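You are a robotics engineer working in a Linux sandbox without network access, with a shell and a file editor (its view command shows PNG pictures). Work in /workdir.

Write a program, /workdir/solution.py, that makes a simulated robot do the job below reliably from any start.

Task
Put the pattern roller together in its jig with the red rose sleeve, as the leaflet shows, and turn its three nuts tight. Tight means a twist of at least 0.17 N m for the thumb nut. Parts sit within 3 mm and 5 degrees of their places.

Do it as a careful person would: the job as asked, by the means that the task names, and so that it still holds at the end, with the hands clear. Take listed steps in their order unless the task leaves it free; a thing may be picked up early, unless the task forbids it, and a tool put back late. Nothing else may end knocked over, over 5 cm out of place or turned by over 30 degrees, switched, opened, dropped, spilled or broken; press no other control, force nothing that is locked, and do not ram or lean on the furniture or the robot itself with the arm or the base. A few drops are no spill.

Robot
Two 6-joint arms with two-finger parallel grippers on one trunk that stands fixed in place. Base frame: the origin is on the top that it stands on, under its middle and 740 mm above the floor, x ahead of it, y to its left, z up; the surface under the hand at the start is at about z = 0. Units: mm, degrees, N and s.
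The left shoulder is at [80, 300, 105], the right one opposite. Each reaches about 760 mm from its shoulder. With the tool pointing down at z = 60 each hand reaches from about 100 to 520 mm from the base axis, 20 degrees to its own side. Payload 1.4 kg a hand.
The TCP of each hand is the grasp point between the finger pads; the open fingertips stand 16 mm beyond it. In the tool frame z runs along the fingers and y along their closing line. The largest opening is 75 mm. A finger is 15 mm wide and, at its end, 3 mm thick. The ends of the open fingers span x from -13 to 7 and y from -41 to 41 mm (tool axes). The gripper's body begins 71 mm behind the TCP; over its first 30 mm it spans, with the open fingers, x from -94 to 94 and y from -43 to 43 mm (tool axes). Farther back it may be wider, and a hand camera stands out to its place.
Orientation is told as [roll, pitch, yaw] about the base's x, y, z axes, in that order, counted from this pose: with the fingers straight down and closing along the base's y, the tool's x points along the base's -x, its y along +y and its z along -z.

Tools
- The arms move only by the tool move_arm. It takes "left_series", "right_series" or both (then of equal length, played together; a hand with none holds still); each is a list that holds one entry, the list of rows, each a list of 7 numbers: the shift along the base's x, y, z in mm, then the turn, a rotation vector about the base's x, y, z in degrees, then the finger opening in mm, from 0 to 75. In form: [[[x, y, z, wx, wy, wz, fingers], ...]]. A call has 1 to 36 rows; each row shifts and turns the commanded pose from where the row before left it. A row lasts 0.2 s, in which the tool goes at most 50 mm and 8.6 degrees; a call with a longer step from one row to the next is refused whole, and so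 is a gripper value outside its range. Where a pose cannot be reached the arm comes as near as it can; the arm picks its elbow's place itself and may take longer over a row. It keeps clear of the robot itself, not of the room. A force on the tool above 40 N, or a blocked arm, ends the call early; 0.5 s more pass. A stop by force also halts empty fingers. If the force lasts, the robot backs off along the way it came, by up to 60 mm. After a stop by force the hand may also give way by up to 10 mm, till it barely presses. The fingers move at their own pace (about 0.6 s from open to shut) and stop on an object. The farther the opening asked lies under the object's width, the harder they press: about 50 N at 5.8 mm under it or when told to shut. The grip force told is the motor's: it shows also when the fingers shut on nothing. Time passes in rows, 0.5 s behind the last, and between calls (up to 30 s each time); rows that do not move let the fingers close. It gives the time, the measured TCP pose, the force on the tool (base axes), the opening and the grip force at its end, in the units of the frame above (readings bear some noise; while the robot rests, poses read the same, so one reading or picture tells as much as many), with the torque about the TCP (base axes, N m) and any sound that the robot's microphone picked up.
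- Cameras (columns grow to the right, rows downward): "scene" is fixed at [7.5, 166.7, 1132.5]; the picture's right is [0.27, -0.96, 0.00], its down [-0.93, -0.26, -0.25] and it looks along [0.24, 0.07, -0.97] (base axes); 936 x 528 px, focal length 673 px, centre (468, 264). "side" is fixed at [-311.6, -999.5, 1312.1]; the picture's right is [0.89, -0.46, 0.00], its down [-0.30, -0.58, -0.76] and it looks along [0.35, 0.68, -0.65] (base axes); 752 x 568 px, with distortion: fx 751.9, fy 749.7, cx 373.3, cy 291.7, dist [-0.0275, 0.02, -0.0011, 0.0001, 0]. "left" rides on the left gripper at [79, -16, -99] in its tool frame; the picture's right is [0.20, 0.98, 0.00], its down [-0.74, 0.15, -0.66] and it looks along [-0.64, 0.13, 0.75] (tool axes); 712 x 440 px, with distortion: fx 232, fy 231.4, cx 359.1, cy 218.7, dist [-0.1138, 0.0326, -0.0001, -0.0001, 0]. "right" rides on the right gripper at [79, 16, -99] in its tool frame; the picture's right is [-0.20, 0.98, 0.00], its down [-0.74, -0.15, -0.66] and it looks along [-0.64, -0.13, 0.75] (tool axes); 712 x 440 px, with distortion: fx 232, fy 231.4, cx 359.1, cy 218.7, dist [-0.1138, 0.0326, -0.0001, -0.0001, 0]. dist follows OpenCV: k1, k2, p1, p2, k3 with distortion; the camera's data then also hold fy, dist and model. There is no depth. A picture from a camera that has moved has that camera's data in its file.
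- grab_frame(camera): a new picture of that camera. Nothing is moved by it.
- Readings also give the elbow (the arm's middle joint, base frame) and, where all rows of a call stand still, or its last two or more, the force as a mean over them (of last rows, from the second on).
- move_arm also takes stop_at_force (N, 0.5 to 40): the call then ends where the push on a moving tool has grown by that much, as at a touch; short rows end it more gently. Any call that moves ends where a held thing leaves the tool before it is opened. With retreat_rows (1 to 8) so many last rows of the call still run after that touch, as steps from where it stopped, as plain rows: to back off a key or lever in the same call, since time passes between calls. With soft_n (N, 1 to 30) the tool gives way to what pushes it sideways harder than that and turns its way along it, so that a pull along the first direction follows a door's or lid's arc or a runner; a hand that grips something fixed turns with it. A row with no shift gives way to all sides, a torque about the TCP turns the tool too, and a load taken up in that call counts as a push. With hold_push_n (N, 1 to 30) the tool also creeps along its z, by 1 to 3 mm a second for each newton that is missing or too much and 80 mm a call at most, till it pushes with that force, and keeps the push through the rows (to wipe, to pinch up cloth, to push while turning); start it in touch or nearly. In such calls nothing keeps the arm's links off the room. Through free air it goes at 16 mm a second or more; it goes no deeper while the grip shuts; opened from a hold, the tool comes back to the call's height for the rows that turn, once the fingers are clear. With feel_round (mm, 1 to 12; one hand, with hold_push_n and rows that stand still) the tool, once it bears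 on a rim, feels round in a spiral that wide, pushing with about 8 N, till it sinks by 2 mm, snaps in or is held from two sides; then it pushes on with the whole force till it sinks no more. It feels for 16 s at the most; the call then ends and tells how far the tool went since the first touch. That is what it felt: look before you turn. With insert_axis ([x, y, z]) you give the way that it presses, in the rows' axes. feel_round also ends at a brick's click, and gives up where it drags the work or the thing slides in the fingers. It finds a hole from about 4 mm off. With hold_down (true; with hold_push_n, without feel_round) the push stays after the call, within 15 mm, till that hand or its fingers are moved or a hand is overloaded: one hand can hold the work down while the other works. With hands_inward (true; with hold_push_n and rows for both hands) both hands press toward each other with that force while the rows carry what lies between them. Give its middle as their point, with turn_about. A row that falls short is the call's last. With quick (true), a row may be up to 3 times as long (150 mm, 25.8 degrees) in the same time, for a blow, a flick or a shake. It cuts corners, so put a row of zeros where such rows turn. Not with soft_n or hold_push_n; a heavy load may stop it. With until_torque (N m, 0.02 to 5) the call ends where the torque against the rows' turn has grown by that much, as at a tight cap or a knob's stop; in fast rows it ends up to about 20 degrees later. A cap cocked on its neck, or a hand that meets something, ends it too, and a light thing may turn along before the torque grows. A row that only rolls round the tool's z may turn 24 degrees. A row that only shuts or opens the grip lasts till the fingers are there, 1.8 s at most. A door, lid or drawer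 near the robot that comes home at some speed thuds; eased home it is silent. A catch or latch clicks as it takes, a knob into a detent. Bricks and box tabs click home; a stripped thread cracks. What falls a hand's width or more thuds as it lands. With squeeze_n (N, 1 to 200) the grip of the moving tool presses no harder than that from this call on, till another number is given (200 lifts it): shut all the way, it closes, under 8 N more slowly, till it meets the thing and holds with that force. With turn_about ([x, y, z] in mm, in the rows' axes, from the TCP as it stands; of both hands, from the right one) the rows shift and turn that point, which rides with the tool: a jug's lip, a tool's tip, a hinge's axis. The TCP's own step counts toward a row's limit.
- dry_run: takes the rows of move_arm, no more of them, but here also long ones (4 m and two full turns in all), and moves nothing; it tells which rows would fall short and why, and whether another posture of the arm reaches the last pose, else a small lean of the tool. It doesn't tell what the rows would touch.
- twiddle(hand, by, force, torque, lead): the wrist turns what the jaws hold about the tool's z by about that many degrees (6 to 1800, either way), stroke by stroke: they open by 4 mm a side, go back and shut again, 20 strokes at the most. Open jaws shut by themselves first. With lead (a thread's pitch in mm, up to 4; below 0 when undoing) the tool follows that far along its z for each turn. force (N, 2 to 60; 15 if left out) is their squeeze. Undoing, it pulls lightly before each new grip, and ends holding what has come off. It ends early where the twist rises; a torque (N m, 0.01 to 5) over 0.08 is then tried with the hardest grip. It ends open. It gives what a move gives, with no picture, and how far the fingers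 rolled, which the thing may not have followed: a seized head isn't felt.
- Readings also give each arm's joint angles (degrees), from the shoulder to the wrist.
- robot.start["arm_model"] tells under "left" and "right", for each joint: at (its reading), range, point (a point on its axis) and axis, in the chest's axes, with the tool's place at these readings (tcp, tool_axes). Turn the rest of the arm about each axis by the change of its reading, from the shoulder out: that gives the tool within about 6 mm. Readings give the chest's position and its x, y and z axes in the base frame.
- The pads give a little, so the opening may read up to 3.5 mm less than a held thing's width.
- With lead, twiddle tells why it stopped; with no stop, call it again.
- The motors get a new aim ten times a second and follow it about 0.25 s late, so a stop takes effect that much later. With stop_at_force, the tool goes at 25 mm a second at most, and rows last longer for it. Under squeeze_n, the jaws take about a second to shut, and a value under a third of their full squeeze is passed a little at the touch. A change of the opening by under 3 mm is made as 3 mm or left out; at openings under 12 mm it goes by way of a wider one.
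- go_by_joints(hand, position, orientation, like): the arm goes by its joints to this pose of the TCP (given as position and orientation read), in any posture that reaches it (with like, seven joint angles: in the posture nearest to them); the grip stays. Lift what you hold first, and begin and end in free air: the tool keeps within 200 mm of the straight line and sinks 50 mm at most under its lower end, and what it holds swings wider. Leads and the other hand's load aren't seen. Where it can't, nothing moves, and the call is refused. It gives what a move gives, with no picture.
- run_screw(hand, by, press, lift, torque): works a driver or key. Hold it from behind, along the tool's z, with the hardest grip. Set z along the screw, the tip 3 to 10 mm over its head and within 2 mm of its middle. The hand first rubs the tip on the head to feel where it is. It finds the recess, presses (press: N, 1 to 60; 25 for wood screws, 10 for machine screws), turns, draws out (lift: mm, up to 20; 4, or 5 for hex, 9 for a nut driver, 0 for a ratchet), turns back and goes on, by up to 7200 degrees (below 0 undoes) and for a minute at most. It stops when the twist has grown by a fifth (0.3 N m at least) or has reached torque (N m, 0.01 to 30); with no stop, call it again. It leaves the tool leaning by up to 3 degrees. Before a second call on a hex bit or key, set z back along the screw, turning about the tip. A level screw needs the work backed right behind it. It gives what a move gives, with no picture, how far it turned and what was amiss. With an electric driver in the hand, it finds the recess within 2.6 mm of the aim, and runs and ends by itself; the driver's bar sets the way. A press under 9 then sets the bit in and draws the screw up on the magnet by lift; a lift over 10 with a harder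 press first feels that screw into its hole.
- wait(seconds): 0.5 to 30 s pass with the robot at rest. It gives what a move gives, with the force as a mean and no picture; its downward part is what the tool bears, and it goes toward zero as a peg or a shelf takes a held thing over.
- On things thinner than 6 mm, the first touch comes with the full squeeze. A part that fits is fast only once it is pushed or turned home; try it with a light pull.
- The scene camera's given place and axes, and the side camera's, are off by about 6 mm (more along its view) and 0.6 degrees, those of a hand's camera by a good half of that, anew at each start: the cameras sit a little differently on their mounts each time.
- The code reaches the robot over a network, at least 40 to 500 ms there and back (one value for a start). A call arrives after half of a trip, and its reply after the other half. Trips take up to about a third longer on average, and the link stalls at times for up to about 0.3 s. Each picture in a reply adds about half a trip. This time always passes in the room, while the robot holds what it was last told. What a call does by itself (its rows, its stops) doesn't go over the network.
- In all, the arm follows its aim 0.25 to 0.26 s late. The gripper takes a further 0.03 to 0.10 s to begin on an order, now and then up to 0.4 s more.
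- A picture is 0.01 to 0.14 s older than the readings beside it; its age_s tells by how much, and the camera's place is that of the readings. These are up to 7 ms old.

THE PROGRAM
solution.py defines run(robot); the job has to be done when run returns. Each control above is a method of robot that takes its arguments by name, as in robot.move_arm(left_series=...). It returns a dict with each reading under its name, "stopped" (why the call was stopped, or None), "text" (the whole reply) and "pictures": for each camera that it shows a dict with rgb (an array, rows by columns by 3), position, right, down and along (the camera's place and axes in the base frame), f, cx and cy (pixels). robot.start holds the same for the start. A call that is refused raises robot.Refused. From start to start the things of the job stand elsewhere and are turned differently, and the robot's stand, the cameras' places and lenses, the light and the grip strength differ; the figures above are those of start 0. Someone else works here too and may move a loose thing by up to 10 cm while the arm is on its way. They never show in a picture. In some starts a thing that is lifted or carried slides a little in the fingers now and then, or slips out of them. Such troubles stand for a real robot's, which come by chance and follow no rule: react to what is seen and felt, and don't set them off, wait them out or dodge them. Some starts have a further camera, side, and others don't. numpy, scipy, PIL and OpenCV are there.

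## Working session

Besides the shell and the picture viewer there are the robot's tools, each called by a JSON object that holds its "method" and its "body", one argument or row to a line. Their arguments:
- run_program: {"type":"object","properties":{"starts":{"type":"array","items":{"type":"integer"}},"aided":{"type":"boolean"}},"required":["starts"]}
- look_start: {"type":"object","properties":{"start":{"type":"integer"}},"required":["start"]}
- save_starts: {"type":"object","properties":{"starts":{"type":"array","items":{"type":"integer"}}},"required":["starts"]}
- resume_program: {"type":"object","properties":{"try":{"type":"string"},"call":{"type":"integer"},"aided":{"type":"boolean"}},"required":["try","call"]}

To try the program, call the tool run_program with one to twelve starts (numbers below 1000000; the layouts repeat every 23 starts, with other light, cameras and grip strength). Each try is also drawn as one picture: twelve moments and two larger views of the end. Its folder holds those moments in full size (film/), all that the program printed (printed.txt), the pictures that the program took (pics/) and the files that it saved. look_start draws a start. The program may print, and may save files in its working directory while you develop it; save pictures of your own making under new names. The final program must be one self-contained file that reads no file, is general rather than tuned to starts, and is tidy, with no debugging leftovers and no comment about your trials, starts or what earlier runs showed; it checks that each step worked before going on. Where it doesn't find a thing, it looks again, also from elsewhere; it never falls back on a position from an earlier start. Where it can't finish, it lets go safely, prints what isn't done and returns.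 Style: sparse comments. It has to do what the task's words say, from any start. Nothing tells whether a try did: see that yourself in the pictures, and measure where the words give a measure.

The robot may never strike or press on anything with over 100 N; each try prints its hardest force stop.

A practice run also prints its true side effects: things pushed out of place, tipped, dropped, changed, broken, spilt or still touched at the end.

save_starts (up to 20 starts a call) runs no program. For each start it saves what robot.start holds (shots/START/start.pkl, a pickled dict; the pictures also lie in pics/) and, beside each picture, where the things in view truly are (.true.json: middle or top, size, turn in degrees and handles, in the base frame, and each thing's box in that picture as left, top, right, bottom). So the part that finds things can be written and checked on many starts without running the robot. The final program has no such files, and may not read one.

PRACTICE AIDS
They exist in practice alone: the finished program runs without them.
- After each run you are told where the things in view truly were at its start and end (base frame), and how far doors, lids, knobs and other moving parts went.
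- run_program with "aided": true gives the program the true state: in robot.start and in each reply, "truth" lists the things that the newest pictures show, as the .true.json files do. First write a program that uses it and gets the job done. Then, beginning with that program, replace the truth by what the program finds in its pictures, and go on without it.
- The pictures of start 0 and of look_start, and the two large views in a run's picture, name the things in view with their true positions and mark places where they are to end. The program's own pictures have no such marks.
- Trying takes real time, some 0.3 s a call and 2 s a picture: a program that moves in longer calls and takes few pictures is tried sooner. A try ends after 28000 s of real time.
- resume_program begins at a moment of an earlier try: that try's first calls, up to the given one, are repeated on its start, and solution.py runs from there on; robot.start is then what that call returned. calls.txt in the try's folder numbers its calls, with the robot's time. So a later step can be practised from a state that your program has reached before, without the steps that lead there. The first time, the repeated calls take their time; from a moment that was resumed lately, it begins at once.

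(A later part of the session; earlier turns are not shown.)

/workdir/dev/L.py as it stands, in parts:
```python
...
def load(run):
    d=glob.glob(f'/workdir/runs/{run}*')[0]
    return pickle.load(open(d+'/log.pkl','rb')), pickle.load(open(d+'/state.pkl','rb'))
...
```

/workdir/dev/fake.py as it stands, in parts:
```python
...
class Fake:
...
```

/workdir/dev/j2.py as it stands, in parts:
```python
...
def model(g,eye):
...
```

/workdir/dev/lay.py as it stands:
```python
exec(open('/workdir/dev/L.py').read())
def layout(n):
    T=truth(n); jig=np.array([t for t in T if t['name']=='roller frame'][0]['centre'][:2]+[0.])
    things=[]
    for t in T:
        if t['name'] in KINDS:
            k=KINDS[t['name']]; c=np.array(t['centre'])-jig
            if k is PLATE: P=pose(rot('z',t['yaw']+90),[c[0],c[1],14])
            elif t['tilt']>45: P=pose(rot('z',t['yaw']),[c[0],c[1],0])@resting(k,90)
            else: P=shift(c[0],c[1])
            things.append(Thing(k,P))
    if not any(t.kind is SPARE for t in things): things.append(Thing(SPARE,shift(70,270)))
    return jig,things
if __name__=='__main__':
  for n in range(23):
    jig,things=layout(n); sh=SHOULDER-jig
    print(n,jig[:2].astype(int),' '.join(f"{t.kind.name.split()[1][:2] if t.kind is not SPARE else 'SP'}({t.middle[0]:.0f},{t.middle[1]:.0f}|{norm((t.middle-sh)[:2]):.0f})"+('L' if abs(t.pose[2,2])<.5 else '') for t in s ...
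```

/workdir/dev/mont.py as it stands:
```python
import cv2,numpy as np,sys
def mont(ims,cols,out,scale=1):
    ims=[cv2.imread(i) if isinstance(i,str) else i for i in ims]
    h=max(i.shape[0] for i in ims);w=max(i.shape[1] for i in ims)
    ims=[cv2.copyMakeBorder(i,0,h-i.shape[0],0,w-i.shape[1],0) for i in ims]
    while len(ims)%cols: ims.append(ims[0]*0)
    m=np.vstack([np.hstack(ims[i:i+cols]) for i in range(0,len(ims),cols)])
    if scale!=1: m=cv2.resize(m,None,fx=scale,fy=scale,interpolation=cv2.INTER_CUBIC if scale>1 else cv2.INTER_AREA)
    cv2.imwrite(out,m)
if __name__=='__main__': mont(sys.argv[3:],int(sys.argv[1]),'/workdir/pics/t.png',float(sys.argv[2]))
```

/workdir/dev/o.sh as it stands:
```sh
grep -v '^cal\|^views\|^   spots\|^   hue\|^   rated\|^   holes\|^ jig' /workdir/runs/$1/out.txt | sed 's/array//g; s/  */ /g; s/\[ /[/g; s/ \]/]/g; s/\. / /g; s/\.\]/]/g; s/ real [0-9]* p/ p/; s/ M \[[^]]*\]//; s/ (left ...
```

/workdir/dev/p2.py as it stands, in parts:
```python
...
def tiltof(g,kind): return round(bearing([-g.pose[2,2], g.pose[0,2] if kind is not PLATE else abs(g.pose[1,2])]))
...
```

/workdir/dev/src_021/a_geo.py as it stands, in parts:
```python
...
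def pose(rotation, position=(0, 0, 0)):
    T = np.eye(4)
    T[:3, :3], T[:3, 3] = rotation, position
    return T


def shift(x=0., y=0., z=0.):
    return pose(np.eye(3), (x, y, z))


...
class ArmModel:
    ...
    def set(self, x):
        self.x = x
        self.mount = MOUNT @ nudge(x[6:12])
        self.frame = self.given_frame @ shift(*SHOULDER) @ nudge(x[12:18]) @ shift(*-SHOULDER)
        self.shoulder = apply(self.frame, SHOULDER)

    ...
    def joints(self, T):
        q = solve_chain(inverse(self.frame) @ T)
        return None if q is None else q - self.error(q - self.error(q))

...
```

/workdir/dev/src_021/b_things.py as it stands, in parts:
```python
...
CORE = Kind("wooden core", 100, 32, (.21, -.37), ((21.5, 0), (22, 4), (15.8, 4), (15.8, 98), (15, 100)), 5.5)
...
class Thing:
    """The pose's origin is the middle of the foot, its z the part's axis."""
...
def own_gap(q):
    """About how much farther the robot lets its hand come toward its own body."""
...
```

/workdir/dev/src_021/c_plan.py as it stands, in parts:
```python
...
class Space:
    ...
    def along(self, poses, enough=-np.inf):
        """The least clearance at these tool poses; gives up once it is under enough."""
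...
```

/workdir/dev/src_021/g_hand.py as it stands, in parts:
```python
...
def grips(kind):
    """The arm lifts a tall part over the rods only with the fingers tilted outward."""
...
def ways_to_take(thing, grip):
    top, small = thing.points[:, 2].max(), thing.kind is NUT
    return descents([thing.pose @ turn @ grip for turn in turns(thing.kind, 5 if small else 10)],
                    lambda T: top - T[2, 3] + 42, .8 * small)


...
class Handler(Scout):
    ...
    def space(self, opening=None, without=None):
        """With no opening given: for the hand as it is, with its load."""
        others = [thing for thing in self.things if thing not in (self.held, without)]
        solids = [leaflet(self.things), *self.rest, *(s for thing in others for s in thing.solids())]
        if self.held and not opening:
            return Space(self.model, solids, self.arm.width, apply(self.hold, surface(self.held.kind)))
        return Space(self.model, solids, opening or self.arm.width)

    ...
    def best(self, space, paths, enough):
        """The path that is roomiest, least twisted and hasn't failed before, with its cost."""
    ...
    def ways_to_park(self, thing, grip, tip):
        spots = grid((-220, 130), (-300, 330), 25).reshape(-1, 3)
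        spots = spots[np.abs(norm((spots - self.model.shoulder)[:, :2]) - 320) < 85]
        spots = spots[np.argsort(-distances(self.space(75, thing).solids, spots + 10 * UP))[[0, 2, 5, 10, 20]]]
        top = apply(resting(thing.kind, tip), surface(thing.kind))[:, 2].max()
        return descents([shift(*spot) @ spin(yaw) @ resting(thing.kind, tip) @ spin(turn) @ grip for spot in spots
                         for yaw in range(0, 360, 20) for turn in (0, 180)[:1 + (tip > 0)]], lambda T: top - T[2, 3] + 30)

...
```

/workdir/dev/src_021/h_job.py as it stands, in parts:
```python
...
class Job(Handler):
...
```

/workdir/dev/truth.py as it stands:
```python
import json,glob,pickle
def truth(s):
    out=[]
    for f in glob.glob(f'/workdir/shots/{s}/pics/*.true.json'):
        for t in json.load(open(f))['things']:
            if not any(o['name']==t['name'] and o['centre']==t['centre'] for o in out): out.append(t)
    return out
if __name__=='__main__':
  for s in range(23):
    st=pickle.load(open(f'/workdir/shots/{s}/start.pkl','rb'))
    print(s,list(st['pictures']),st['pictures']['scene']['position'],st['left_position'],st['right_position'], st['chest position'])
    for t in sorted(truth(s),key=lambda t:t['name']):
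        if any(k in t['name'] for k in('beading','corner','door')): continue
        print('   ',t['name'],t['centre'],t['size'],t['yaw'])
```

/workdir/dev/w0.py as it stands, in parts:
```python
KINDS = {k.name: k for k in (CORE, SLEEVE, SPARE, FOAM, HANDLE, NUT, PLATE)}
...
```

{"method": "run_program", "body": {
  "starts": [48,51,62,68,53,59,67,54,57,65],
  "aided": true
}}

```text
start 48: the program ran to its end; ended at 167 s after 144 calls; force stops 0; side effects: none; picture: runs/021_start48/film.png
truly, at the start (base frame, mm): wooden core middle [347.0, 583.0, 50.0], turned 4.0 degrees; rose sleeve middle [223.0, 530.0, 48.0], turned -150.0 degrees; foam roller middle [425.0, 527.0, 50.0], turned 133.0 degrees; wooden handle middle [219.0, 130.0, 14.0], turned -19.0 degrees; side plate middle [422.0, 259.0, 18.0], turned -75.0 degrees; thumb nut middle [110.0, 369.0, 7.0], turned 150.0 degrees; thumb nut middle [225.0, 272.0, 7.0], turned -122.0 degrees; thumb nut middle [448.0, 441.0, 7.0], turned 18.0 degrees; door leaflet middle [614.0, -290.0, 133.0], turned -90.0 degrees; roller frame middle [325.0, 400.0, 74.0], turned -90.0 degrees; long beading strip middle [345.0, -68.0, 8.0], turned 0.0 degrees; ribbed sleeve middle [395.0, 670.0, 48.0], turned 0.0 degrees; knob holder middle [435.0, -575.0, 13.0], turned -90.0 degrees; long beading strip middle [345.0, -20.0, 8.0], turned 2.0 degrees; cork block middle [285.0, -575.0, 20.0], turned 2.0 degrees; corner rose middle [385.0, 38.0, 10.0], turned -94.0 degrees
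truly, at the end (base frame, mm): wooden core middle [326.0, 467.0, 67.0], turned 4.0 degrees; rose sleeve middle [223.0, 530.0, 48.0], turned -150.0 degrees; foam roller middle [425.0, 527.0, 50.0], turned 133.0 degrees; wooden handle middle [219.0, 130.0, 14.0], turned -19.0 degrees; side plate middle [422.0, 259.0, 18.0], turned -75.0 degrees; thumb nut middle [110.0, 369.0, 7.0], turned 150.0 degrees; thumb nut middle [225.0, 272.0, 7.0], turned -122.0 degrees; thumb nut middle [448.0, 441.0, 7.0], turned 18.0 degrees; roller frame middle [325.0, 400.0, 74.0], turned -90.0 degrees; door leaflet middle [614.0, -290.0, 133.0], turned -90.0 degrees; ribbed sleeve middle [395.0, 670.0, 48.0], turned 0.0 degrees; long beading strip middle [345.0, -68.0, 8.0], turned 0.0 degrees; plate rest middle [422.0, 259.0, 7.0], turned -75.0 degrees; roller leaflet middle [614.0, 400.0, 133.0], turned -90.0 degrees; knob holder middle [435.0, -575.0, 13.0], turned -90.0 degrees; long beading strip middle [345.0, -20.0, 8.0], turned 2.0 degrees

start 51: the program ran to its end; ended at 115 s after 74 calls; force stops 0; side effects: none; picture: runs/021_start51/film.png
truly, at the start (base frame, mm): wooden core middle [406.0, 444.0, 50.0], turned -35.0 degrees; rose sleeve middle [149.0, 758.0, 48.0], turned -1.0 degrees; foam roller middle [99.0, 498.0, 50.0], turned 49.0 degrees; wooden handle middle [46.0, 168.0, 51.0], turned 115.0 degrees; side plate middle [420.0, 218.0, 18.0], turned -123.0 degrees; thumb nut middle [318.0, 191.0, 7.0], turned 129.0 degrees; thumb nut middle [467.0, 385.0, 7.0], turned 1.0 degrees; thumb nut middle [421.0, 363.0, 7.0], turned 30.0 degrees; plate rest middle [420.0, 218.0, 7.0], turned -123.0 degrees; roller frame middle [325.0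, 400.0, 74.0], turned -90.0 degrees; door leaflet middle [614.0, -290.0, 133.0], turned -90.0 degrees; corner rose middle [385.0, 100.0, 10.0], turned -87.0 degrees; roller leaflet middle [614.0, 400.0, 133.0], turned -90.0 degrees; corner rose middle [450.0, 100.0, 10.0], turned -92.0 degrees; short beading strip middle [275.0, 95.0, 8.0], turned -91.0 degrees; long beading strip middle [345.0, -68.0, 8.0], turned 0.0 degrees
truly, at the end (base frame, mm): wooden core middle [325.0, 467.0, 67.0], turned -30.0 degrees; rose sleeve middle [149.0, 758.0, 48.0], turned -1.0 degrees; foam roller middle [99.0, 498.0, 50.0], turned 49.0 degrees; wooden handle middle [46.0, 168.0, 51.0], turned 115.0 degrees; side plate middle [420.0, 218.0, 18.0], turned -123.0 degrees; thumb nut middle [318.0, 191.0, 7.0], turned 129.0 degrees; thumb nut middle [467.0, 385.0, 7.0], turned 1.0 degrees; thumb nut middle [421.0, 363.0, 7.0], turned 30.0 degrees; roller frame middle [325.0, 400.0, 74.0], turned -90.0 degrees; door leaflet middle [614.0, -290.0, 133.0], turned -90.0 degrees; ribbed sleeve middle [395.0, 670.0, 48.0], turned 0.0 degrees; long beading strip middle [345.0, -68.0, 8.0], turned 0.0 degrees; roller leaflet middle [614.0, 400.0, 133.0], turned -90.0 degrees; knob holder middle [435.0, -575.0, 13.0], turned -90.0 degrees; plate rest middle [420.0, 218.0, 7.0], turned -123.0 degrees; long beading strip middle [345.0, -20.0, 8.0], turned 2.0 degrees

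start 62: the program ran to its end; ended at 131 s after 119 calls; force stops 0; side effects: none; picture: runs/021_start62/film.png
truly, at the start (base frame, mm): wooden core middle [251.0, 550.0, 50.0], turned 39.0 degrees; rose sleeve middle [408.0, 619.0, 48.0], turned -179.0 degrees; foam roller middle [194.0, 376.0, 50.0], turned 9.0 degrees; wooden handle middle [435.0, 474.0, 51.0], turned 0.0 degrees; side plate middle [451.0, 308.0, 18.0], turned -81.0 degrees; thumb nut middle [285.0, 288.0, 7.0], turned 77.0 degrees; thumb nut middle [272.0, 218.0, 7.0], turned -11.0 degrees; thumb nut middle [263.0, 349.0, 7.0], turned -57.0 degrees; roller frame middle [325.0, 450.0, 74.0], turned -90.0 degrees; door leaflet middle [614.0, -240.0, 133.0], turned -90.0 degrees; knob holder middle [435.0, -525.0, 13.0], turned -90.0 degrees; cork block middle [285.0, -525.0, 20.0], turned 2.0 degrees; long beading strip middle [345.0, -18.0, 8.0], turned 0.0 degrees; ribbed sleeve middle [395.0, 720.0, 48.0], turned 0.0 degrees; leaf backplate middle [435.0, -605.0, 6.0], turned -94.0 degrees; long beading strip middle [345.0, 30.0, 8.0], turned 2.0 degrees
truly, at the end (base frame, mm): wooden core middle [325.0, 517.0, 67.0], turned 29.0 degrees; rose sleeve middle [408.0, 619.0, 48.0], turned -179.0 degrees; foam roller middle [194.0, 376.0, 50.0], turned 9.0 degrees; wooden handle middle [435.0, 474.0, 51.0], turned 0.0 degrees; side plate middle [451.0, 308.0, 18.0], turned -81.0 degrees; thumb nut middle [285.0, 288.0, 7.0], turned 77.0 degrees; thumb nut middle [272.0, 218.0, 7.0], turned -11.0 degrees; thumb nut middle [263.0, 349.0, 7.0], turned -57.0 degrees; roller frame middle [325.0, 449.0, 74.0], turned -90.0 degrees; door leaflet middle [614.0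, -240.0, 133.0], turned -90.0 degrees; ribbed sleeve middle [395.0, 720.0, 48.0], turned 0.0 degrees; knob holder middle [435.0, -525.0, 13.0], turned -90.0 degrees; cork block middle [285.0, -525.0, 20.0], turned 2.0 degrees; roller leaflet middle [603.0, 460.0, 133.0], turned -90.0 degrees; plate rest middle [451.0, 308.0, 7.0], turned -81.0 degrees; long beading strip middle [345.0, -18.0, 8.0], turned 0.0 degrees

start 68: the program ran to its end; ended at 144 s after 138 calls; force stops 0; side effects: none; picture: runs/021_start68/film.png
truly, at the start (base frame, mm): wooden core middle [292.0, 631.0, 50.0], turned 177.0 degrees; rose sleeve middle [179.0, 421.0, 48.0], turned -1.0 degrees; foam roller middle [222.0, 597.0, 50.0], turned 106.0 degrees; wooden handle middle [197.0, 308.0, 51.0], turned 89.0 degrees; side plate middle [443.0, 338.0, 18.0], turned -92.0 degrees; thumb nut middle [254.0, 449.0, 7.0], turned 92.0 degrees; thumb nut middle [269.0, 138.0, 7.0], turned -72.0 degrees; thumb nut middle [262.0, 319.0, 7.0], turned -31.0 degrees; plate rest middle [443.0, 338.0, 7.0], turned -92.0 degrees; roller frame middle [325.0, 400.0, 74.0], turned -90.0 degrees; door leaflet middle [614.0, -290.0, 133.0], turned -90.0 degrees; corner rose middle [385.0, 100.0, 10.0], turned -87.0 degrees; roller leaflet middle [595.0, 428.0, 133.0], turned -91.0 degrees; corner rose middle [450.0, 100.0, 10.0], turned -92.0 degrees; long beading strip middle [345.0, -68.0, 8.0], turned 0.0 degrees; short beading strip middle [275.0, 95.0, 8.0], turned -91.0 degrees
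truly, at the end (base frame, mm): wooden core middle [325.0, 467.0, 67.0], turned 152.0 degrees; rose sleeve middle [179.0, 421.0, 48.0], turned -1.0 degrees; foam roller middle [222.0, 597.0, 50.0], turned 106.0 degrees; wooden handle middle [197.0, 308.0, 51.0], turned 89.0 degrees; side plate middle [443.0, 338.0, 18.0], turned -92.0 degrees; thumb nut middle [254.0, 449.0, 7.0], turned 92.0 degrees; thumb nut middle [269.0, 138.0, 7.0], turned -72.0 degrees; thumb nut middle [262.0, 319.0, 7.0], turned -31.0 degrees; roller frame middle [325.0, 400.0, 74.0], turned -90.0 degrees; door leaflet middle [614.0, -290.0, 133.0], turned -90.0 degrees; plate rest middle [443.0, 338.0, 7.0], turned -92.0 degrees; ribbed sleeve middle [395.0, 670.0, 48.0], turned 0.0 degrees; long beading strip middle [345.0, -68.0, 8.0], turned 0.0 degrees; roller leaflet middle [595.0, 428.0, 133.0], turned -91.0 degrees; knob holder middle [435.0, -575.0, 13.0], turned -90.0 degrees; long beading strip middle [345.0, -20.0, 8.0], turned 2.0 degrees

start 53: the program ran to its end; ended at 393 s after 210 calls; force stops 0; side effects: none; picture: runs/021_start53/film.png
truly, at the start (base frame, mm): wooden core middle [114.0, 571.0, 50.0], turned 91.0 degrees; rose sleeve middle [136.0, 737.0, 48.0], turned 123.0 degrees; foam roller middle [200.0, 433.0, 50.0], turned -146.0 degrees; wooden handle middle [224.0, 227.0, 51.0], turned 95.0 degrees; side plate middle [365.0, 272.0, 18.0], turned -75.0 degrees; thumb nut middle [403.0, 459.0, 7.0], turned 171.0 degrees; thumb nut middle [85.0, 483.0, 7.0], turned 89.0 degrees; thumb nut middle [139.0, 286.0, 7.0], turned -161.0 degrees; plate rest middle [365.0, 272.0, 7.0], turned -75.0 degrees; door leaflet middle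 [564.0, -240.0, 133.0], turned -90.0 degrees; corner rose middle [400.0, 150.0, 10.0], turned -92.0 degrees; corner rose middle [335.0, 150.0, 10.0], turned -87.0 degrees; roller frame middle [275.0, 450.0, 74.0], turned -90.0 degrees; corner rose middle [400.0, 88.0, 10.0], turned -85.0 degrees; roller leaflet middle [552.0, 486.0, 133.0], turned -93.0 degrees; corner rose middle [335.0, 88.0, 10.0], turned -94.0 degrees
truly, at the end (base frame, mm): wooden core middle [82.0, 681.0, 19.0], turned 7.0 degrees; rose sleeve middle [136.0, 737.0, 48.0], turned 123.0 degrees; foam roller middle [200.0, 433.0, 50.0], turned -146.0 degrees; wooden handle middle [224.0, 227.0, 51.0], turned 95.0 degrees; side plate middle [365.0, 272.0, 18.0], turned -75.0 degrees; thumb nut middle [403.0, 459.0, 7.0], turned 171.0 degrees; thumb nut middle [85.0, 483.0, 7.0], turned 89.0 degrees; thumb nut middle [139.0, 286.0, 7.0], turned -161.0 degrees; door leaflet middle [564.0, -240.0, 133.0], turned -90.0 degrees; ribbed sleeve middle [345.0, 720.0, 48.0], turned 0.0 degrees; knob holder middle [385.0, -525.0, 13.0], turned -90.0 degrees; roller frame middle [275.0, 450.0, 74.0], turned -90.0 degrees; cork block middle [235.0, -525.0, 20.0], turned 2.0 degrees; long beading strip middle [295.0, -18.0, 8.0], turned 0.0 degrees; leaf backplate middle [385.0, -605.0, 6.0], turned -94.0 degrees; roller leaflet middle [552.0, 486.0, 133.0], turned -93.0 degrees
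Stopped: no way to grip the wooden core.
Not done: wooden core on the frame, rose sleeve on the frame, foam roller on the frame, wooden handle on the frame, side plate on the frame, thumb nut on the frame, thumb nut on the frame, thumb nut on the frame, thumb nut tight, thumb nut tight, thumb nut tight.

start 59: the program ran to its end; ended at 124 s after 75 calls; force stops 0; side effects: none; picture: runs/021_start59/film.png
truly, at the start (base frame, mm): wooden core middle [281.0, 490.0, 50.0], turned 54.0 degrees; rose sleeve middle [239.0, 286.0, 48.0], turned -9.0 degrees; foam roller middle [317.0, 383.0, 50.0], turned -121.0 degrees; wooden handle middle [388.0, 208.0, 51.0], turned -80.0 degrees; side plate middle [443.0, 48.0, 18.0], turned -105.0 degrees; thumb nut middle [168.0, 349.0, 7.0], turned 159.0 degrees; thumb nut middle [152.0, 141.0, 7.0], turned 107.0 degrees; thumb nut middle [249.0, 175.0, 7.0], turned -67.0 degrees; long beading strip middle [345.0, -268.0, 8.0], turned 0.0 degrees; roller frame middle [325.0, 200.0, 74.0], turned -90.0 degrees; long beading strip middle [345.0, -220.0, 8.0], turned 2.0 degrees; corner rose middle [385.0, -162.0, 10.0], turned -94.0 degrees; ribbed sleeve middle [395.0, 470.0, 48.0], turned 0.0 degrees; corner rose middle [450.0, -162.0, 10.0], turned -85.0 degrees; roller leaflet middle [610.0, 215.0, 133.0], turned -89.0 degrees; short beading strip middle [275.0, -160.0, 8.0], turned -88.0 degrees
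truly, at the end (base frame, mm): wooden core middle [325.0, 267.0, 67.0], turned 5.0 degrees; rose sleeve middle [239.0, 286.0, 48.0], turned -9.0 degrees; foam roller middle [317.0, 383.0, 50.0], turned -121.0 degrees; wooden handle middle [388.0, 208.0, 51.0], turned -80.0 degrees; side plate middle [443.0, 48.0, 18.0], turned -105.0 degrees; thumb nut middle [168.0, 349.0, 7.0], turned 159.0 degrees; thumb nut middle [152.0, 141.0, 7.0], turned 107.0 degrees; thumb nut middle [249.0, 175.0, 7.0], turned -67.0 degrees; roller frame middle [325.0, 200.0, 74.0], turned -90.0 degrees; long beading strip middle [345.0, -268.0, 8.0], turned 0.0 degrees; long beading strip middle [345.0, -220.0, 8.0], turned 2.0 degrees; corner rose middle [385.0, -162.0, 10.0], turned -94.0 degrees; corner rose middle [450.0, -162.0, 10.0], turned -85.0 degrees; short beading strip middle [275.0, -160.0, 8.0], turned -88.0 degrees; corner rose middle [385.0, -100.0, 10.0], turned -87.0 degrees; ribbed sleeve middle [395.0, 470.0, 48.0], turned 0.0 degrees

start 67: the program ran to its end; ended at 112 s after 71 calls; force stops 0; side effects: none; picture: runs/021_start67/film.png
truly, at the start (base frame, mm): wooden core middle [414.0, 371.0, 50.0], turned 35.0 degrees; rose sleeve middle [167.0, 288.0, 48.0], turned -155.0 degrees; foam roller middle [427.0, 244.0, 50.0], turned -20.0 degrees; wooden handle middle [154.0, 18.0, 51.0], turned 95.0 degrees; side plate middle [425.0, 94.0, 18.0], turned -69.0 degrees; thumb nut middle [295.0, 44.0, 7.0], turned -58.0 degrees; thumb nut middle [120.0, 101.0, 7.0], turned 50.0 degrees; thumb nut middle [225.0, 73.0, 7.0], turned 122.0 degrees; long beading strip middle [345.0, -268.0, 8.0], turned 0.0 degrees; long beading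 strip middle [345.0, -220.0, 8.0], turned 2.0 degrees; roller frame middle [325.0, 200.0, 74.0], turned -90.0 degrees; corner rose middle [385.0, -162.0, 10.0], turned -94.0 degrees; corner rose middle [450.0, -162.0, 10.0], turned -85.0 degrees; ribbed sleeve middle [395.0, 470.0, 48.0], turned 0.0 degrees; short beading strip middle [275.0, -160.0, 8.0], turned -88.0 degrees; corner rose middle [385.0, -100.0, 10.0], turned -87.0 degrees
truly, at the end (base frame, mm): wooden core middle [325.0, 267.0, 67.0], turned 20.0 degrees; rose sleeve middle [167.0, 288.0, 48.0], turned -155.0 degrees; foam roller middle [427.0, 244.0, 50.0], turned -20.0 degrees; wooden handle middle [154.0, 18.0, 51.0], turned 95.0 degrees; side plate middle [425.0, 94.0, 18.0], turned -69.0 degrees; thumb nut middle [295.0, 44.0, 7.0], turned -58.0 degrees; thumb nut middle [120.0, 101.0, 7.0], turned 50.0 degrees; thumb nut middle [225.0, 73.0, 7.0], turned 122.0 degrees; long beading strip middle [345.0, -268.0, 8.0], turned 0.0 degrees; roller frame middle [325.0, 200.0, 74.0], turned -90.0 degrees; long beading strip middle [345.0, -220.0, 8.0], turned 2.0 degrees; corner rose middle [385.0, -162.0, 10.0], turned -94.0 degrees; corner rose middle [450.0, -162.0, 10.0], turned -85.0 degrees; short beading strip middle [275.0, -160.0, 8.0], turned -88.0 degrees; corner rose middle [385.0, -100.0, 10.0], turned -87.0 degrees; corner rose middle [450.0, -100.0, 10.0], turned -92.0 degrees

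start 54: the program ran to its end; ended at 118 s after 137 calls; force stops 0; side effects: none; picture: runs/021_start54/film.png
truly, at the start (base frame, mm): wooden core middle [253.0, 269.0, 50.0], turned 63.0 degrees; rose sleeve middle [199.0, 615.0, 48.0], turned -112.0 degrees; foam roller middle [305.0, 510.0, 50.0], turned 36.0 degrees; wooden handle middle [216.0, 167.0, 51.0], turned -77.0 degrees; side plate middle [421.0, 226.0, 18.0], turned -93.0 degrees; thumb nut middle [160.0, 437.0, 7.0], turned 159.0 degrees; thumb nut middle [257.0, 412.0, 7.0], turned 122.0 degrees; thumb nut middle [323.0, 176.0, 7.0], turned 44.0 degrees; door leaflet middle [614.0, -340.0, 133.0], turned -90.0 degrees; long beading strip middle [345.0, -118.0, 8.0], turned 0.0 degrees; ribbed sleeve middle [395.0, 620.0, 48.0], turned 0.0 degrees; long beading strip middle [345.0, -70.0, 8.0], turned 2.0 degrees; roller frame middle [325.0, 350.0, 74.0], turned -90.0 degrees; corner rose middle [385.0, -12.0, 10.0], turned -94.0 degrees; corner rose middle [450.0, -12.0, 10.0], turned -85.0 degrees; short beading strip middle [275.0, -10.0, 8.0], turned -88.0 degrees
truly, at the end (base frame, mm): wooden core middle [325.0, 417.0, 67.0], turned 89.0 degrees; rose sleeve middle [199.0, 615.0, 48.0], turned -112.0 degrees; foam roller middle [305.0, 510.0, 50.0], turned 36.0 degrees; wooden handle middle [216.0, 167.0, 51.0], turned -77.0 degrees; side plate middle [421.0, 226.0, 18.0], turned -93.0 degrees; thumb nut middle [160.0, 437.0, 7.0], turned 159.0 degrees; thumb nut middle [257.0, 412.0, 7.0], turned 122.0 degrees; thumb nut middle [323.0, 176.0, 7.0], turned 44.0 degrees; roller frame middle [325.0, 350.0, 74.0], turned -90.0 degrees; door leaflet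 middle [614.0, -340.0, 133.0], turned -90.0 degrees; long beading strip middle [345.0, -118.0, 8.0], turned 0.0 degrees; ribbed sleeve middle [395.0, 620.0, 48.0], turned 0.0 degrees; plate rest middle [421.0, 226.0, 7.0], turned -93.0 degrees; long beading strip middle [345.0, -70.0, 8.0], turned 2.0 degrees; roller leaflet middle [601.0, 357.0, 133.0], turned -87.0 degrees; corner rose middle [385.0, -12.0, 10.0], turned -94.0 degrees

start 57: the program ran to its end; ended at 136 s after 78 calls; force stops 0; side effects: none; picture: runs/021_start57/film.png
truly, at the start (base frame, mm): wooden core middle [281.0, 348.0, 50.0], turned -92.0 degrees; rose sleeve middle [302.0, 461.0, 48.0], turned 166.0 degrees; foam roller middle [414.0, 383.0, 50.0], turned 83.0 degrees; wooden handle middle [232.0, 162.0, 51.0], turned -133.0 degrees; side plate middle [428.0, 183.0, 18.0], turned -82.0 degrees; thumb nut middle [259.0, 15.0, 7.0], turned 13.0 degrees; thumb nut middle [153.0, 155.0, 7.0], turned -141.0 degrees; thumb nut middle [377.0, 57.0, 7.0], turned -42.0 degrees; long beading strip middle [345.0, -268.0, 8.0], turned 0.0 degrees; long beading strip middle [345.0, -220.0, 8.0], turned 2.0 degrees; roller frame middle [325.0, 200.0, 74.0], turned -90.0 degrees; plate rest middle [428.0, 183.0, 7.0], turned -82.0 degrees; corner rose middle [385.0, -162.0, 10.0], turned -94.0 degrees; corner rose middle [450.0, -162.0, 10.0], turned -85.0 degrees; ribbed sleeve middle [395.0, 470.0, 48.0], turned 0.0 degrees; short beading strip middle [275.0, -160.0, 8.0], turned -88.0 degrees
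truly, at the end (base frame, mm): wooden core middle [325.0, 267.0, 67.0], turned -108.0 degrees; rose sleeve middle [302.0, 461.0, 48.0], turned 166.0 degrees; foam roller middle [414.0, 383.0, 50.0], turned 83.0 degrees; wooden handle middle [232.0, 162.0, 51.0], turned -133.0 degrees; side plate middle [428.0, 183.0, 18.0], turned -82.0 degrees; thumb nut middle [259.0, 15.0, 7.0], turned 13.0 degrees; thumb nut middle [153.0, 155.0, 7.0], turned -141.0 degrees; thumb nut middle [377.0, 57.0, 7.0], turned -42.0 degrees; roller frame middle [325.0, 200.0, 74.0], turned -90.0 degrees; long beading strip middle [345.0, -268.0, 8.0], turned 0.0 degrees; long beading strip middle [345.0, -220.0, 8.0], turned 2.0 degrees; corner rose middle [385.0, -162.0, 10.0], turned -94.0 degrees; corner rose middle [450.0, -162.0, 10.0], turned -85.0 degrees; plate rest middle [428.0, 183.0, 7.0], turned -82.0 degrees; short beading strip middle [275.0, -160.0, 8.0], turned -88.0 degrees; corner rose middle [385.0, -100.0, 10.0], turned -87.0 degrees

start 65: the program ran to its end; ended at 126 s after 136 calls; force stops 0; side effects: none; picture: runs/021_start65/film.png
truly, at the start (base frame, mm): wooden core middle [421.0, 474.0, 50.0], turned -125.0 degrees; rose sleeve middle [135.0, 513.0, 48.0], turned 153.0 degrees; foam roller middle [229.0, 441.0, 50.0], turned -22.0 degrees; wooden handle middle [223.0, 259.0, 51.0], turned 103.0 degrees; side plate middle [423.0, 288.0, 18.0], turned -108.0 degrees; thumb nut middle [164.0, 327.0, 7.0], turned 98.0 degrees; thumb nut middle [284.0, 265.0, 7.0], turned -112.0 degrees; thumb nut middle [282.0, 139.0, 7.0], turned 60.0 degrees; plate rest middle [423.0, 288.0, 7.0], turned -108.0 degrees; roller frame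 middle [325.0, 400.0, 74.0], turned -90.0 degrees; door leaflet middle [614.0, -290.0, 133.0], turned -90.0 degrees; corner rose middle [385.0, 100.0, 10.0], turned -87.0 degrees; corner rose middle [450.0, 100.0, 10.0], turned -92.0 degrees; short beading strip middle [275.0, 95.0, 8.0], turned -91.0 degrees; long beading strip middle [345.0, -68.0, 8.0], turned 0.0 degrees; roller leaflet middle [611.0, 474.0, 133.0], turned -90.0 degrees
truly, at the end (base frame, mm): wooden core middle [326.0, 467.0, 67.0], turned -130.0 degrees; rose sleeve middle [135.0, 513.0, 48.0], turned 153.0 degrees; foam roller middle [229.0, 441.0, 50.0], turned -22.0 degrees; wooden handle middle [223.0, 259.0, 51.0], turned 103.0 degrees; side plate middle [423.0, 288.0, 18.0], turned -108.0 degrees; thumb nut middle [164.0, 327.0, 7.0], turned 98.0 degrees; thumb nut middle [284.0, 265.0, 7.0], turned -112.0 degrees; thumb nut middle [282.0, 139.0, 7.0], turned 60.0 degrees; roller frame middle [325.0, 400.0, 74.0], turned -90.0 degrees; door leaflet middle [614.0, -290.0, 133.0], turned -90.0 degrees; ribbed sleeve middle [395.0, 670.0, 48.0], turned 0.0 degrees; plate rest middle [423.0, 288.0, 7.0], turned -108.0 degrees; long beading strip middle [345.0, -68.0, 8.0], turned 0.0 degrees; roller leaflet middle [611.0, 474.0, 133.0], turned -90.0 degrees; knob holder middle [435.0, -575.0, 13.0], turned -90.0 degrees; long beading strip middle [345.0, -20.0, 8.0], turned 2.0 degrees
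```

```bash
cd /workdir; tail -22 runs/021_start67/out.txt | cut -c1-200; echo; sh dev/o.sh 021_start53 | tail -50
```

```text
  hold 100 [82. 82.] [-0.1  0.   0.2 -0.1 -0.   0. ] mid [  1.5  68.7 191.7] 0.3 w 29.7 T[ -1.  67. 192.] 20 1
  frame 431 0.9 [ 0.9  1.2  0.3 -0.   0.2  0.1]
  hold 102 [85. 85.] [-0.1 -0.1  0.1  0.1  0.  -0. ] mid [ -0.1  69.1 172.3] 0.4 w 29.7 T[ -2.  67. 172.] 20 0
  hold 103 [85. 85.] [-0.   0.1  0.  -0.   0.   0. ] mid [  0.7  67.5 160. ] 0.4 w 29.7 T[ -1.  67. 160.] 20 1
  hold 95 [79. 80.] [ 0.2 -0.  -0.3  0.2  1.1 -0.1] mid [ 2.5 68.3 68.1] 0.9 w 29.7 T[-1. 67. 68.] 20 1
 placed 120 168 0.71 [ 1.3  0.  -0.1  0.   0.  -0. ] T[ 0. 67. 67.] 20 0 # 71 t 111.6
Traceback (most recent call last):
  File "solution.py", line 1748, in run
    try: _run(robot)
         ~~~~^^^^^^^
  File "solution.py", line 1684, in run
    stage()
    ~~~~~^^
  File "solution.py", line 1662, in assemble
    self.mark()  #D
    ~~~~~~~~~^^
  File "solution.py", line 1736, in mark
    pickle.dump(dict(frame=s.model.given_frame, x=s.model.x, things=[(t.kind.name, t.pose, t.mounted) for t in s.things], clutter=s.clutter, opening=s.arm.opening,
                                                                                                                                  ^^^^^^^^^
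AttributeError: 'Job' object has no attribute 'clutter'

END ['rose sleeve on the frame', 'foam roller on the frame', 'wooden handle on the frame', 'side plate on the frame', 'thumb nut on the frame', 'thumb nut on the frame', 'thumb nut on the frame', 'thu

survey 17 sl[-138 286 47]/0 sl[70 271 47]/0 ro[-74 -17 50]/0 co[-161 121 50]/0 ha[-51 -224 51]/0 pl[91 -180 17]/0 nu[128 9 7]/0 nu[-189 34 7]/0 nu[-13
take wooden core [-160.9 121 0.2] grip [0 0 86] 20 None 48 [-75.7 -5.9 118.7 50.9 88.2 -3.9] # 51 t 78.0
 check 122 168 0.73 [0.6 0.9 -0.6 0 0 0] T[-161 121 50] 91 0
 next rose sleeve 117 139
 next foam roller 0 0
 hold 92 [75 64] [-0 0.3 -0.8 0.3 0.1 -0.1] mid [-161.4 122.4 50.6] 0.3 w 29.4 T[-161 121 50] 91 0
 hold 85 [69 69] [0.1 -0.1 -0 0.2 0.3 -0.1] mid [-160.8 121.8 105.9] 0.6 w 29.4 T[-161 120 106] 91 0
 present [-43 5.3 74.8 83.1 89.6 -1.5] 8.7 # 64
 stop # 65 t 113.7 p [-167.2 140.3 258.9] F [-0.1, -1.4, -1.7] w 0.0 34.4 row 6: the held thing left the tool; the commanded p
TROUBLE the arm was stopped on its way # 65 t 113.7 T[-193 231 19] 7 94
survey 8 sl[-137 289 47]/0 sl[71 270 47]/0 ro[-74 -17 50]/0 ha[-51 -223 51]/0 pl[89 -180 18]/0 nu[-190 32 7]/0 nu[-138 -165 7]/0 nu[129 8 7]/0 co[-192
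TROUBLE no way to grip the wooden core # 90 t 150.7 T[-193 231 19] 7 94
survey 8 sl[-140 289 46]/0 sl[71 270 47]/0 ro[-74 -17 50]/0 co[-192 232 18]/94 ha[-51 -225 51]/0 pl[90 -179 19]/0 nu[-138 -165 7]/0 nu[-190 33 7]/0 nu
TROUBLE no way to grip the wooden core # 112 t 193.2 T[-193 231 19] 7 94
survey 8 sl[-137 288 47]/0 sl[71 269 47]/0 ro[-75 -16 50]/0 co[-191 232 18]/93 ha[-50 -223 51]/0 pl[90 -180 17]/0 nu[-190 33 7]/0 nu[128 7 7]/0 nu[-13
TROUBLE no way to grip the wooden core # 131 t 232.4 T[-193 231 19] 7 94
survey 8 sl[-137 289 47]/0 sl[71 272 48]/0 ro[-73 -17 50]/0 co[-193 232 18]/94 ha[-51 -225 50]/0 pl[90 -180 18]/0 nu[127 9 7]/0 nu[-136 -163 7]/0 nu[-
TROUBLE no way to grip the wooden core # 151 t 270.8 T[-193 231 19] 7 94
survey 8 sl[-138 288 46]/0 sl[70 270 47]/0 ro[-74 -17 50]/0 co[-190 232 18]/94 ha[-51 -225 50]/0 pl[89 -179 18]/0 nu[128 9 7]/0 nu[-138 -165 7]/0 nu[-
TROUBLE no way to grip the wooden core # 170 t 306.5 T[-193 231 19] 7 94
survey 8 sl[-139 290 45]/0 sl[71 270 47]/0 ro[-75 -17 50]/0 co[-191 232 17]/94 ha[-51 -225 50]/0 pl[90 -179 18]/0 nu[129 9 7]/0 nu[-138 -165 7]/0 nu[-
TROUBLE no way to grip the wooden core # 189 t 345.9 T[-193 231 19] 7 94
survey 8 sl[-139 289 45]/0 sl[70 270 47]/0 ro[-74 -16 50]/0 co[-193 233 17]/94 ha[-51 -223 51]/0 pl[90 -178 19]/0 nu[-190 33 7]/0 nu[128 9 7]/0 nu[-13
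TROUBLE no way to grip the wooden core # 208 t 386.8 T[-193 231 19] 7 94
END ['wooden core on the frame', 'rose sleeve on the frame', 'foam roller on the frame', 'wooden handle on the frame', 'side plate on the frame', 'thu
```

```bash
cd /workdir; sed -i 's/clutter=s.clutter, //' dev/w0.py; ls runs/021_start53/ runs/021_start53/film; cat dev/L.py; cat dev/S.py; for s in 48 51 62 68 59 67 54 57 65; do echo == $s; sh dev/o.sh 021_start$s 220 | grep -v '^  File\|^   \|Traceback\|Attrib\|END' | grep 'survey\|take\|placed\|TROUBLE\|park\|anyway\|check' ; done
```

```text
runs/021_start53/:
calls.txt
film
film.png
log.pkl
out.txt
pics
printed.txt
solution.py
state.pkl

runs/021_start53/film:
00_0s.png
01_24s.png
02_55s.png
03_78s.png
04_98s.png
05_126s.png
06_156s.png
07_197s.png
08_232s.png
09_276s.png
10_351s.png
11_393s.png
import sys, pickle, glob, types
sys.path.insert(0,'/workdir/dev')
for _f in sorted(glob.glob('/workdir/src/[a-f]_*.py')): exec(compile(open(_f).read(), _f, 'exec'))
from mont import mont
np.set_printoptions(precision=2, suppress=True, linewidth=200)
KINDS = {k.name: k for k in (CORE, SLEEVE, SPARE, FOAM, HANDLE, NUT, PLATE)}
def load(run):
    d=glob.glob(f'/workdir/runs/{run}*')[0]
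    return pickle.load(open(d+'/log.pkl','rb')), pickle.load(open(d+'/state.pkl','rb'))
def view(o):
    v=View(o['pictures']['left'], o['camera']); T=o['tool']; v.tool=T
    body = np.array(list(product((-94, 8), (-60, 60), (-62, -95))))
    v.hidden=v.cover([apply(T,p) for p in [body]+[finger(round(o['width']),s) for s in (1,-1)]],5); return v
def crop(v, centre, half, size=400, pts=(), gain=1.1):
    c=np.round(v.project(np.array(centre,float))).astype(int); k=size/(2*half)
    im=cv2.copyMakeBorder(np.clip(v.image[...,::-1]*gain,0,255).astype('uint8'),600,600,600,600,0)
    c=np.clip(c,-300,1000)
    im=cv2.resize(im[c[1]+600-half:c[1]+600+half,c[0]+600-half:c[0]+600+half],(size,size),interpolation=cv2.INTER_CUBIC)
    for u in pts: cv2.circle(im,tuple((((u-c+half+.5)*k-.5)*4).astype(int)),4,(255,0,255),-1,cv2.LINE_AA,2)
    return im
from truth import truth
def survey(d):
    S=pickle.load(open(d+'/views.pkl','rb')); V=[]
    for im,cam,hid in S['views']:
        v=View(dict(S['pic'],rgb=im),cam); v.hidden=hid; V.append(v)
    T=truth(int(d.split('start')[1])%23); jig=np.array([t for t in T if t['name']=='roller frame'][0]['centre'][:2]+[0])
    things=[(KINDS[t['name']],np.array(t['centre'])-jig,t['yaw'],t['tilt']) for t in T if t['name'] in KINDS and t['name']!='ribbed sleeve']+[(SPARE,np.array([70,270,48.]),0,0)]
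    return V,things,S
exec(open('/workdir/dev/L.py').read())
def surveys(run):
    """Groups of consecutive looks with the fingers wide open and nothing held, with the truth at that time."""
    L=pickle.load(open(glob.glob(f'/workdir/runs/{run}')[0]+'/log.pkl','rb')); jig=np.array([t for t in L[0]['truth'] if t['name']=='roller frame'][0]['centre'][:2]+[0.])
    out=[]; cur=[]
    for o in L+[dict(tag='look',width=0)]:
        if o.get('tag')!='look': continue
        if o['width']>72 and 'held' not in o: cur.append(o)
        else:
            if len(cur)>=4:
                tr={}
                for x in cur:
                    for t in x.get('truth',[]):
                        if t['name'] in KINDS: tr[(t['name'],)+tuple(np.round(np.array(t['centre'])/8))]=(KINDS[t['name']],np.array(t['centre'])-jig,t['yaw'],t['tilt'])
                out.append((cur,list(tr.values())))
            cur=[]
    return out
== 48
survey 17 sl[-100 130 47]/0 sl[70 271 47]/0 ro[99 127 50]/0 co[21 184 50]/0 pl[98 -140 18]/0 nu[123 40 7]/0 nu[-215 -31 7]/0 nu[-100 -128 7]/0 ha[-106 -269 14]/89
take wooden core [20.9 183.5 -0.5] grip [0 0 86] 20 None 48 [-44.4 21.1 88.4 51.6 88.8 -4.7] # 107 t 80.1
 check 135 168 0.8 [1.7 0.6 -0.2 -0 -0 0] T[22 183 50] 4 0
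 placed 125 168 0.74 [0.9 1.9 -0.9 0 0 0] T[1 67 67] 4 0 # 144 t 166.6
== 51
survey 17 sl[-176 358 47]/0 sl[69 271 47]/0 ro[-226 99 50]/0 co[82 44 49]/0 ha[-280 -231 51]/0 pl[96 -181 18]/0 nu[-7 -208 7]/0 nu[96 -38 7]/0 nu[141 -13 7]/0
take wooden core [81.5 43.5 -0.5] grip [0 0 86] 20 None 48 [-23.3 13.5 98.1 47.3 90.5 6.7] # 38 t 65.7
 check 138 168 0.82 [0.3 1.9 -0.2 -0 -0 0] T[81 44 50] -35 0
 placed 127 169 0.75 [1.2 1.2 -0.7 0 0 0] T[0 67 67] -30 0 # 74 t 115.2
== 62
survey 16 sl[84 167 47]/0 sl[72 271 47]/0 ro[-131 -73 50]/0 co[-74 101 50]/0 ha[111 22 51]/0 pl[126 -141 18]/0 nu[-40 -161 7]/0 nu[-53 -231 7]/0 nu[-62 -99 7]/0
take wooden core [-74.3 100.9 0] grip [0 0 86] 20 None 48 [-54.1 1.5 111.4 46 86.9 0.4] # 83 t 69.3
 check 129 168 0.77 [1.7 1 -0.3 -0 -0 -0] T[-74 100 50] 39 0
 placed 120 168 0.71 [2.1 1 -0.3 0 0 0] T[0 67 67] 29 0 # 119 t 131.0
== 68
survey 17 sl[-146 21 47]/0 sl[71 268 47]/0 ro[-103 196 50]/0 co[-33 230 50]/0 ha[-127 -91 51]/0 pl[118 -62 18]/0 nu[-56 -261 7]/0 nu[-71 49 7]/0 nu[-62 -81 7]/0
take wooden core [-32.6 230.1 -0.3] grip [0 0 86] 20 None 48 [-54.7 20.3 89.3 50 91.7 2.7] # 92 t 69.6
 check 137 168 0.82 [1 0.8 -0.4 0 0 -0] T[-33 231 50] 177 0
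 placed 124 168 0.74 [1.2 0.3 -1.2 0 0 0] T[0 67 67] 152 0 # 138 t 143.4
== 59
survey 17 sl[-87 86 46]/0 sl[70 269 47]/0 ro[-7 184 50]/0 co[-44 289 50]/0 ha[63 8 51]/0 pl[119 -152 18]/0 nu[-172 -59 7]/0 nu[-76 -25 7]/0 nu[-157 148 7]/0
take wooden core [-43.6 288.9 -0.3] grip [0 0 86] 20 None 48 [-41.5 -6.5 118.7 44.2 90.8 -3.5] # 41 t 71.5
 check 135 168 0.8 [0.6 2.7 -0.3 0 -0 0] T[-44 290 50] 54 0
 placed 122 168 0.73 [2.2 1.7 -0.2 0 0 0] T[0 67 67] 5 0 # 75 t 124.1
== 67
survey 16 sl[-157 88 47]/0 sl[71 269 47]/0 ro[101 45 50]/0 co[89 170 50]/0 ha[-172 -183 51]/0 pl[101 -106 17]/0 nu[-99 -125 7]/0 nu[-29 -155 7]/0 nu[-205 -100 7]/0
take wooden core [88.6 170.3 -0.2] grip [0 0 86] 20 None 48 [-12 10.2 102.5 45.9 88.3 -3.6] # 36 t 65.5
 check 139 168 0.83 [2.9 0.8 -0.3 -0 0 0] T[89 171 50] 35 0
 placed 120 168 0.71 [1.3 0 -0.1 0 0 -0] T[0 67 67] 20 0 # 71 t 111.6
== 54
survey 16 sl[-126 267 48]/0 sl[71 269 47]/0 ro[-19 160 50]/0 co[-71 -80 49]/0 ha[-109 -182 51]/0 pl[96 -123 18]/0 nu[-1 -174 7]/0 nu[-67 63 7]/0 nu[-164 87 7]/0
take wooden core [-71 -79.8 -0.5] grip [0 0 86] 20 None 48 [9 -24.8 133 53 90.2 -1.6] # 108 t 69.3
 check 132 168 0.79 [0.1 -0.3 -0.8 0 -0 0] T[-72 -81 50] 63 0
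 placed 111 168 0.66 [1.3 1.5 -0.7 0 0 0] T[0 67 67] 89 0 # 137 t 118.2
== 57
survey 15 sl[-23 260 47]/0 sl[72 269 47]/0 ro[89 181 50]/0 co[-44 147 50]/0 ha[-93 -38 51]/0 pl[103 -18 18]/0 nu[52 -142 7]/0 nu[-171 -46 7]/0 nu[-66 -185 7]/0
take wooden core [-43.7 147 -0.2] grip [0 0 86] 20 None 48 [-12.8 -20.1 129.8 49 88.4 -2.5] # 36 t 74.5
 check 136 168 0.81 [1.4 1.2 -0 0 0 0] T[-44 148 50] -92 0
 placed 128 170 0.75 [1.5 0.8 -0.1 0 0 0] T[0 67 67] -108 0 # 78 t 135.7
== 65
survey 16 sl[-189 113 47]/0 sl[70 270 47]/0 ro[-95 41 50]/0 co[97 74 50]/0 ha[-102 -140 51]/0 pl[101 -111 17]/0 nu[-44 -260 7]/0 nu[-160 -71 7]/0 nu[-41 -135 7]/0
take wooden core [96.8 74.4 -0.3] grip [0 0 86] 20 None 48 [-25.2 21.5 87.6 52.9 93.4 9.6] # 101 t 67.0
 check 136 168 0.81 [0 0.2 -0.5 0 -0 0] T[96 74 50] -125 0
 placed 129 168 0.77 [1.3 0.4 -1.1 0 0 0] T[1 67 67] -130 0 # 136 t 125.4
```

View /workdir/runs/021_start53/film.png

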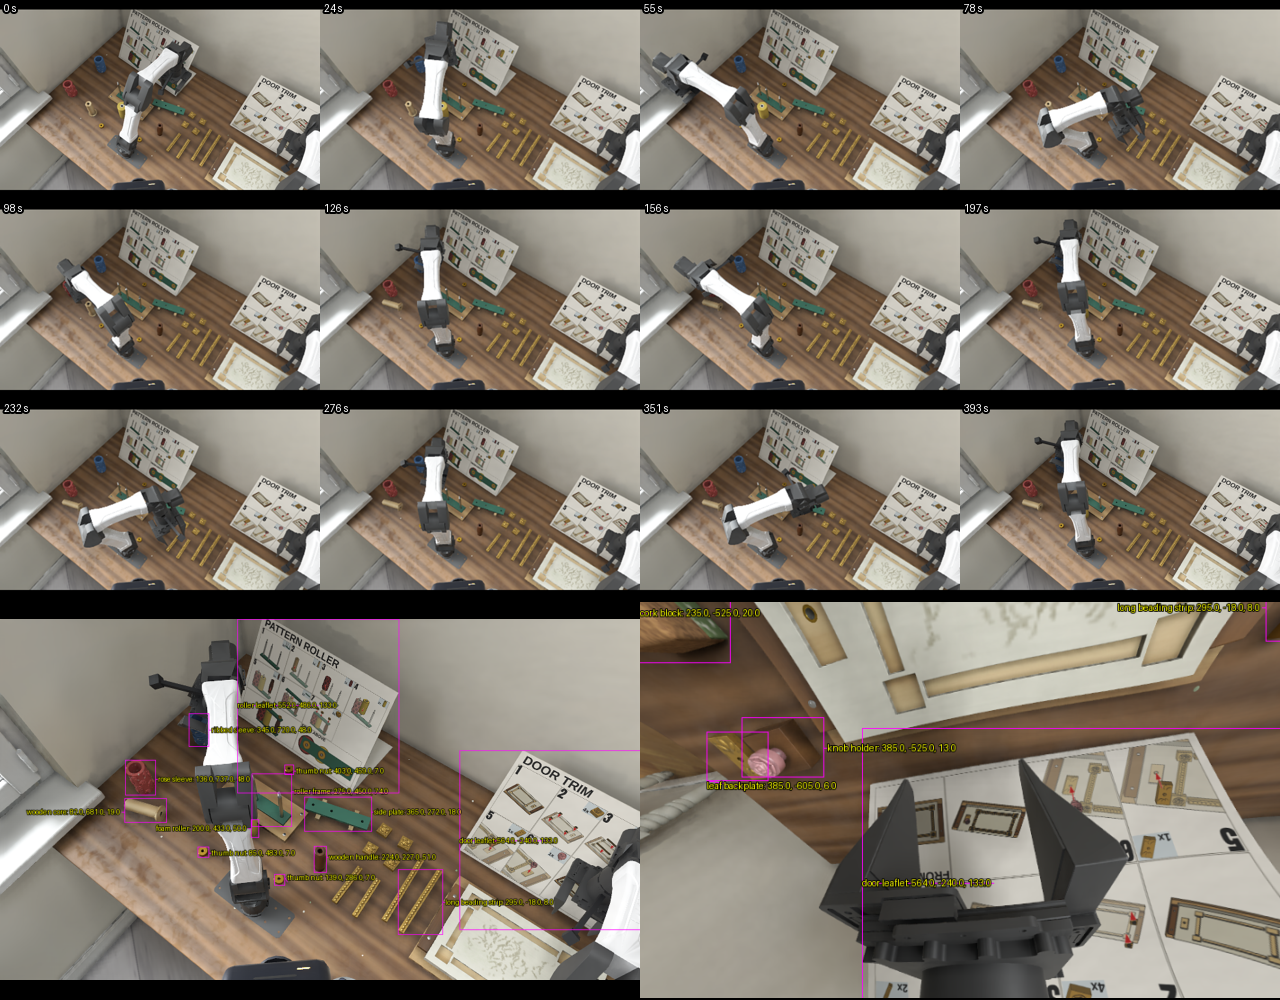

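```bash
cd /workdir; cat > dev/p5.py <<'E'
exec(open('/workdir/dev/p2.py').read().split("if __name__=='__main__':")[0])
def from_log(run):
    L=pickle.load(open(f'/workdir/runs/{run}/log.pkl','rb')); o=[o for o in L if o.get('things')][-1]
    jig=np.array([t for t in L[0]['truth'] if t['name']=='roller frame'][0]['centre'][:2]+[0.])
    j=Job(Fake(0)); j.model.given_frame=shift(*-jig); j.model.set(j.model.x); j.things=[Thing(KINDS[n],P,m) for n,P,m in o['things']]
    j.arm.reaches=lambda T: (lambda q: q is None or own_gap(q)>1)(j.model.joints(T))
    return j
if __name__=='__main__':
    j=from_log('021_start53'); t=[t for t in j.things if t.kind is CORE][0]; print(t.pose)
    for g in grips(CORE):
        ps=ways_to_take(t,g.pose)
        if ps:
            for w in (48,40):
                sp=j.space(w); print(tiltof(g,CORE),g.pose[:3,3],g.park,w,[(round(sp.along(p),1), j.model.joints(p[0]).round()) for p in ps], j.best(j.space(39,t),j.ways_to_park(t,g.pose,g.park or 0),6)[0])
E
python3 dev/p5.py
```

```text
[[   0.02   -0.96   -0.28 -176.91]
 [  -0.07   -0.28    0.96  184.38]
 [  -1.     -0.     -0.07   20.93]
 [   0.      0.      0.      1.  ]]Traceback (most recent call last):
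  File "/workdir/dev/p5.py", line 14, in <module>
    sp=j.space(w); print(tiltof(g,CORE),g.pose[:3,3],g.park,w,[(round(sp.along(p),1), j.model.joints(p[0]).round()) for p in ps], j.best(j.space(39,t),j.ways_to_park(t,g.pose,g.park or 0),6)[0])
                                                                                      ^^^^^^^^^^^^^^^^^^^^^^^^^^
AttributeError: 'NoneType' object has no attribute 'round'
```

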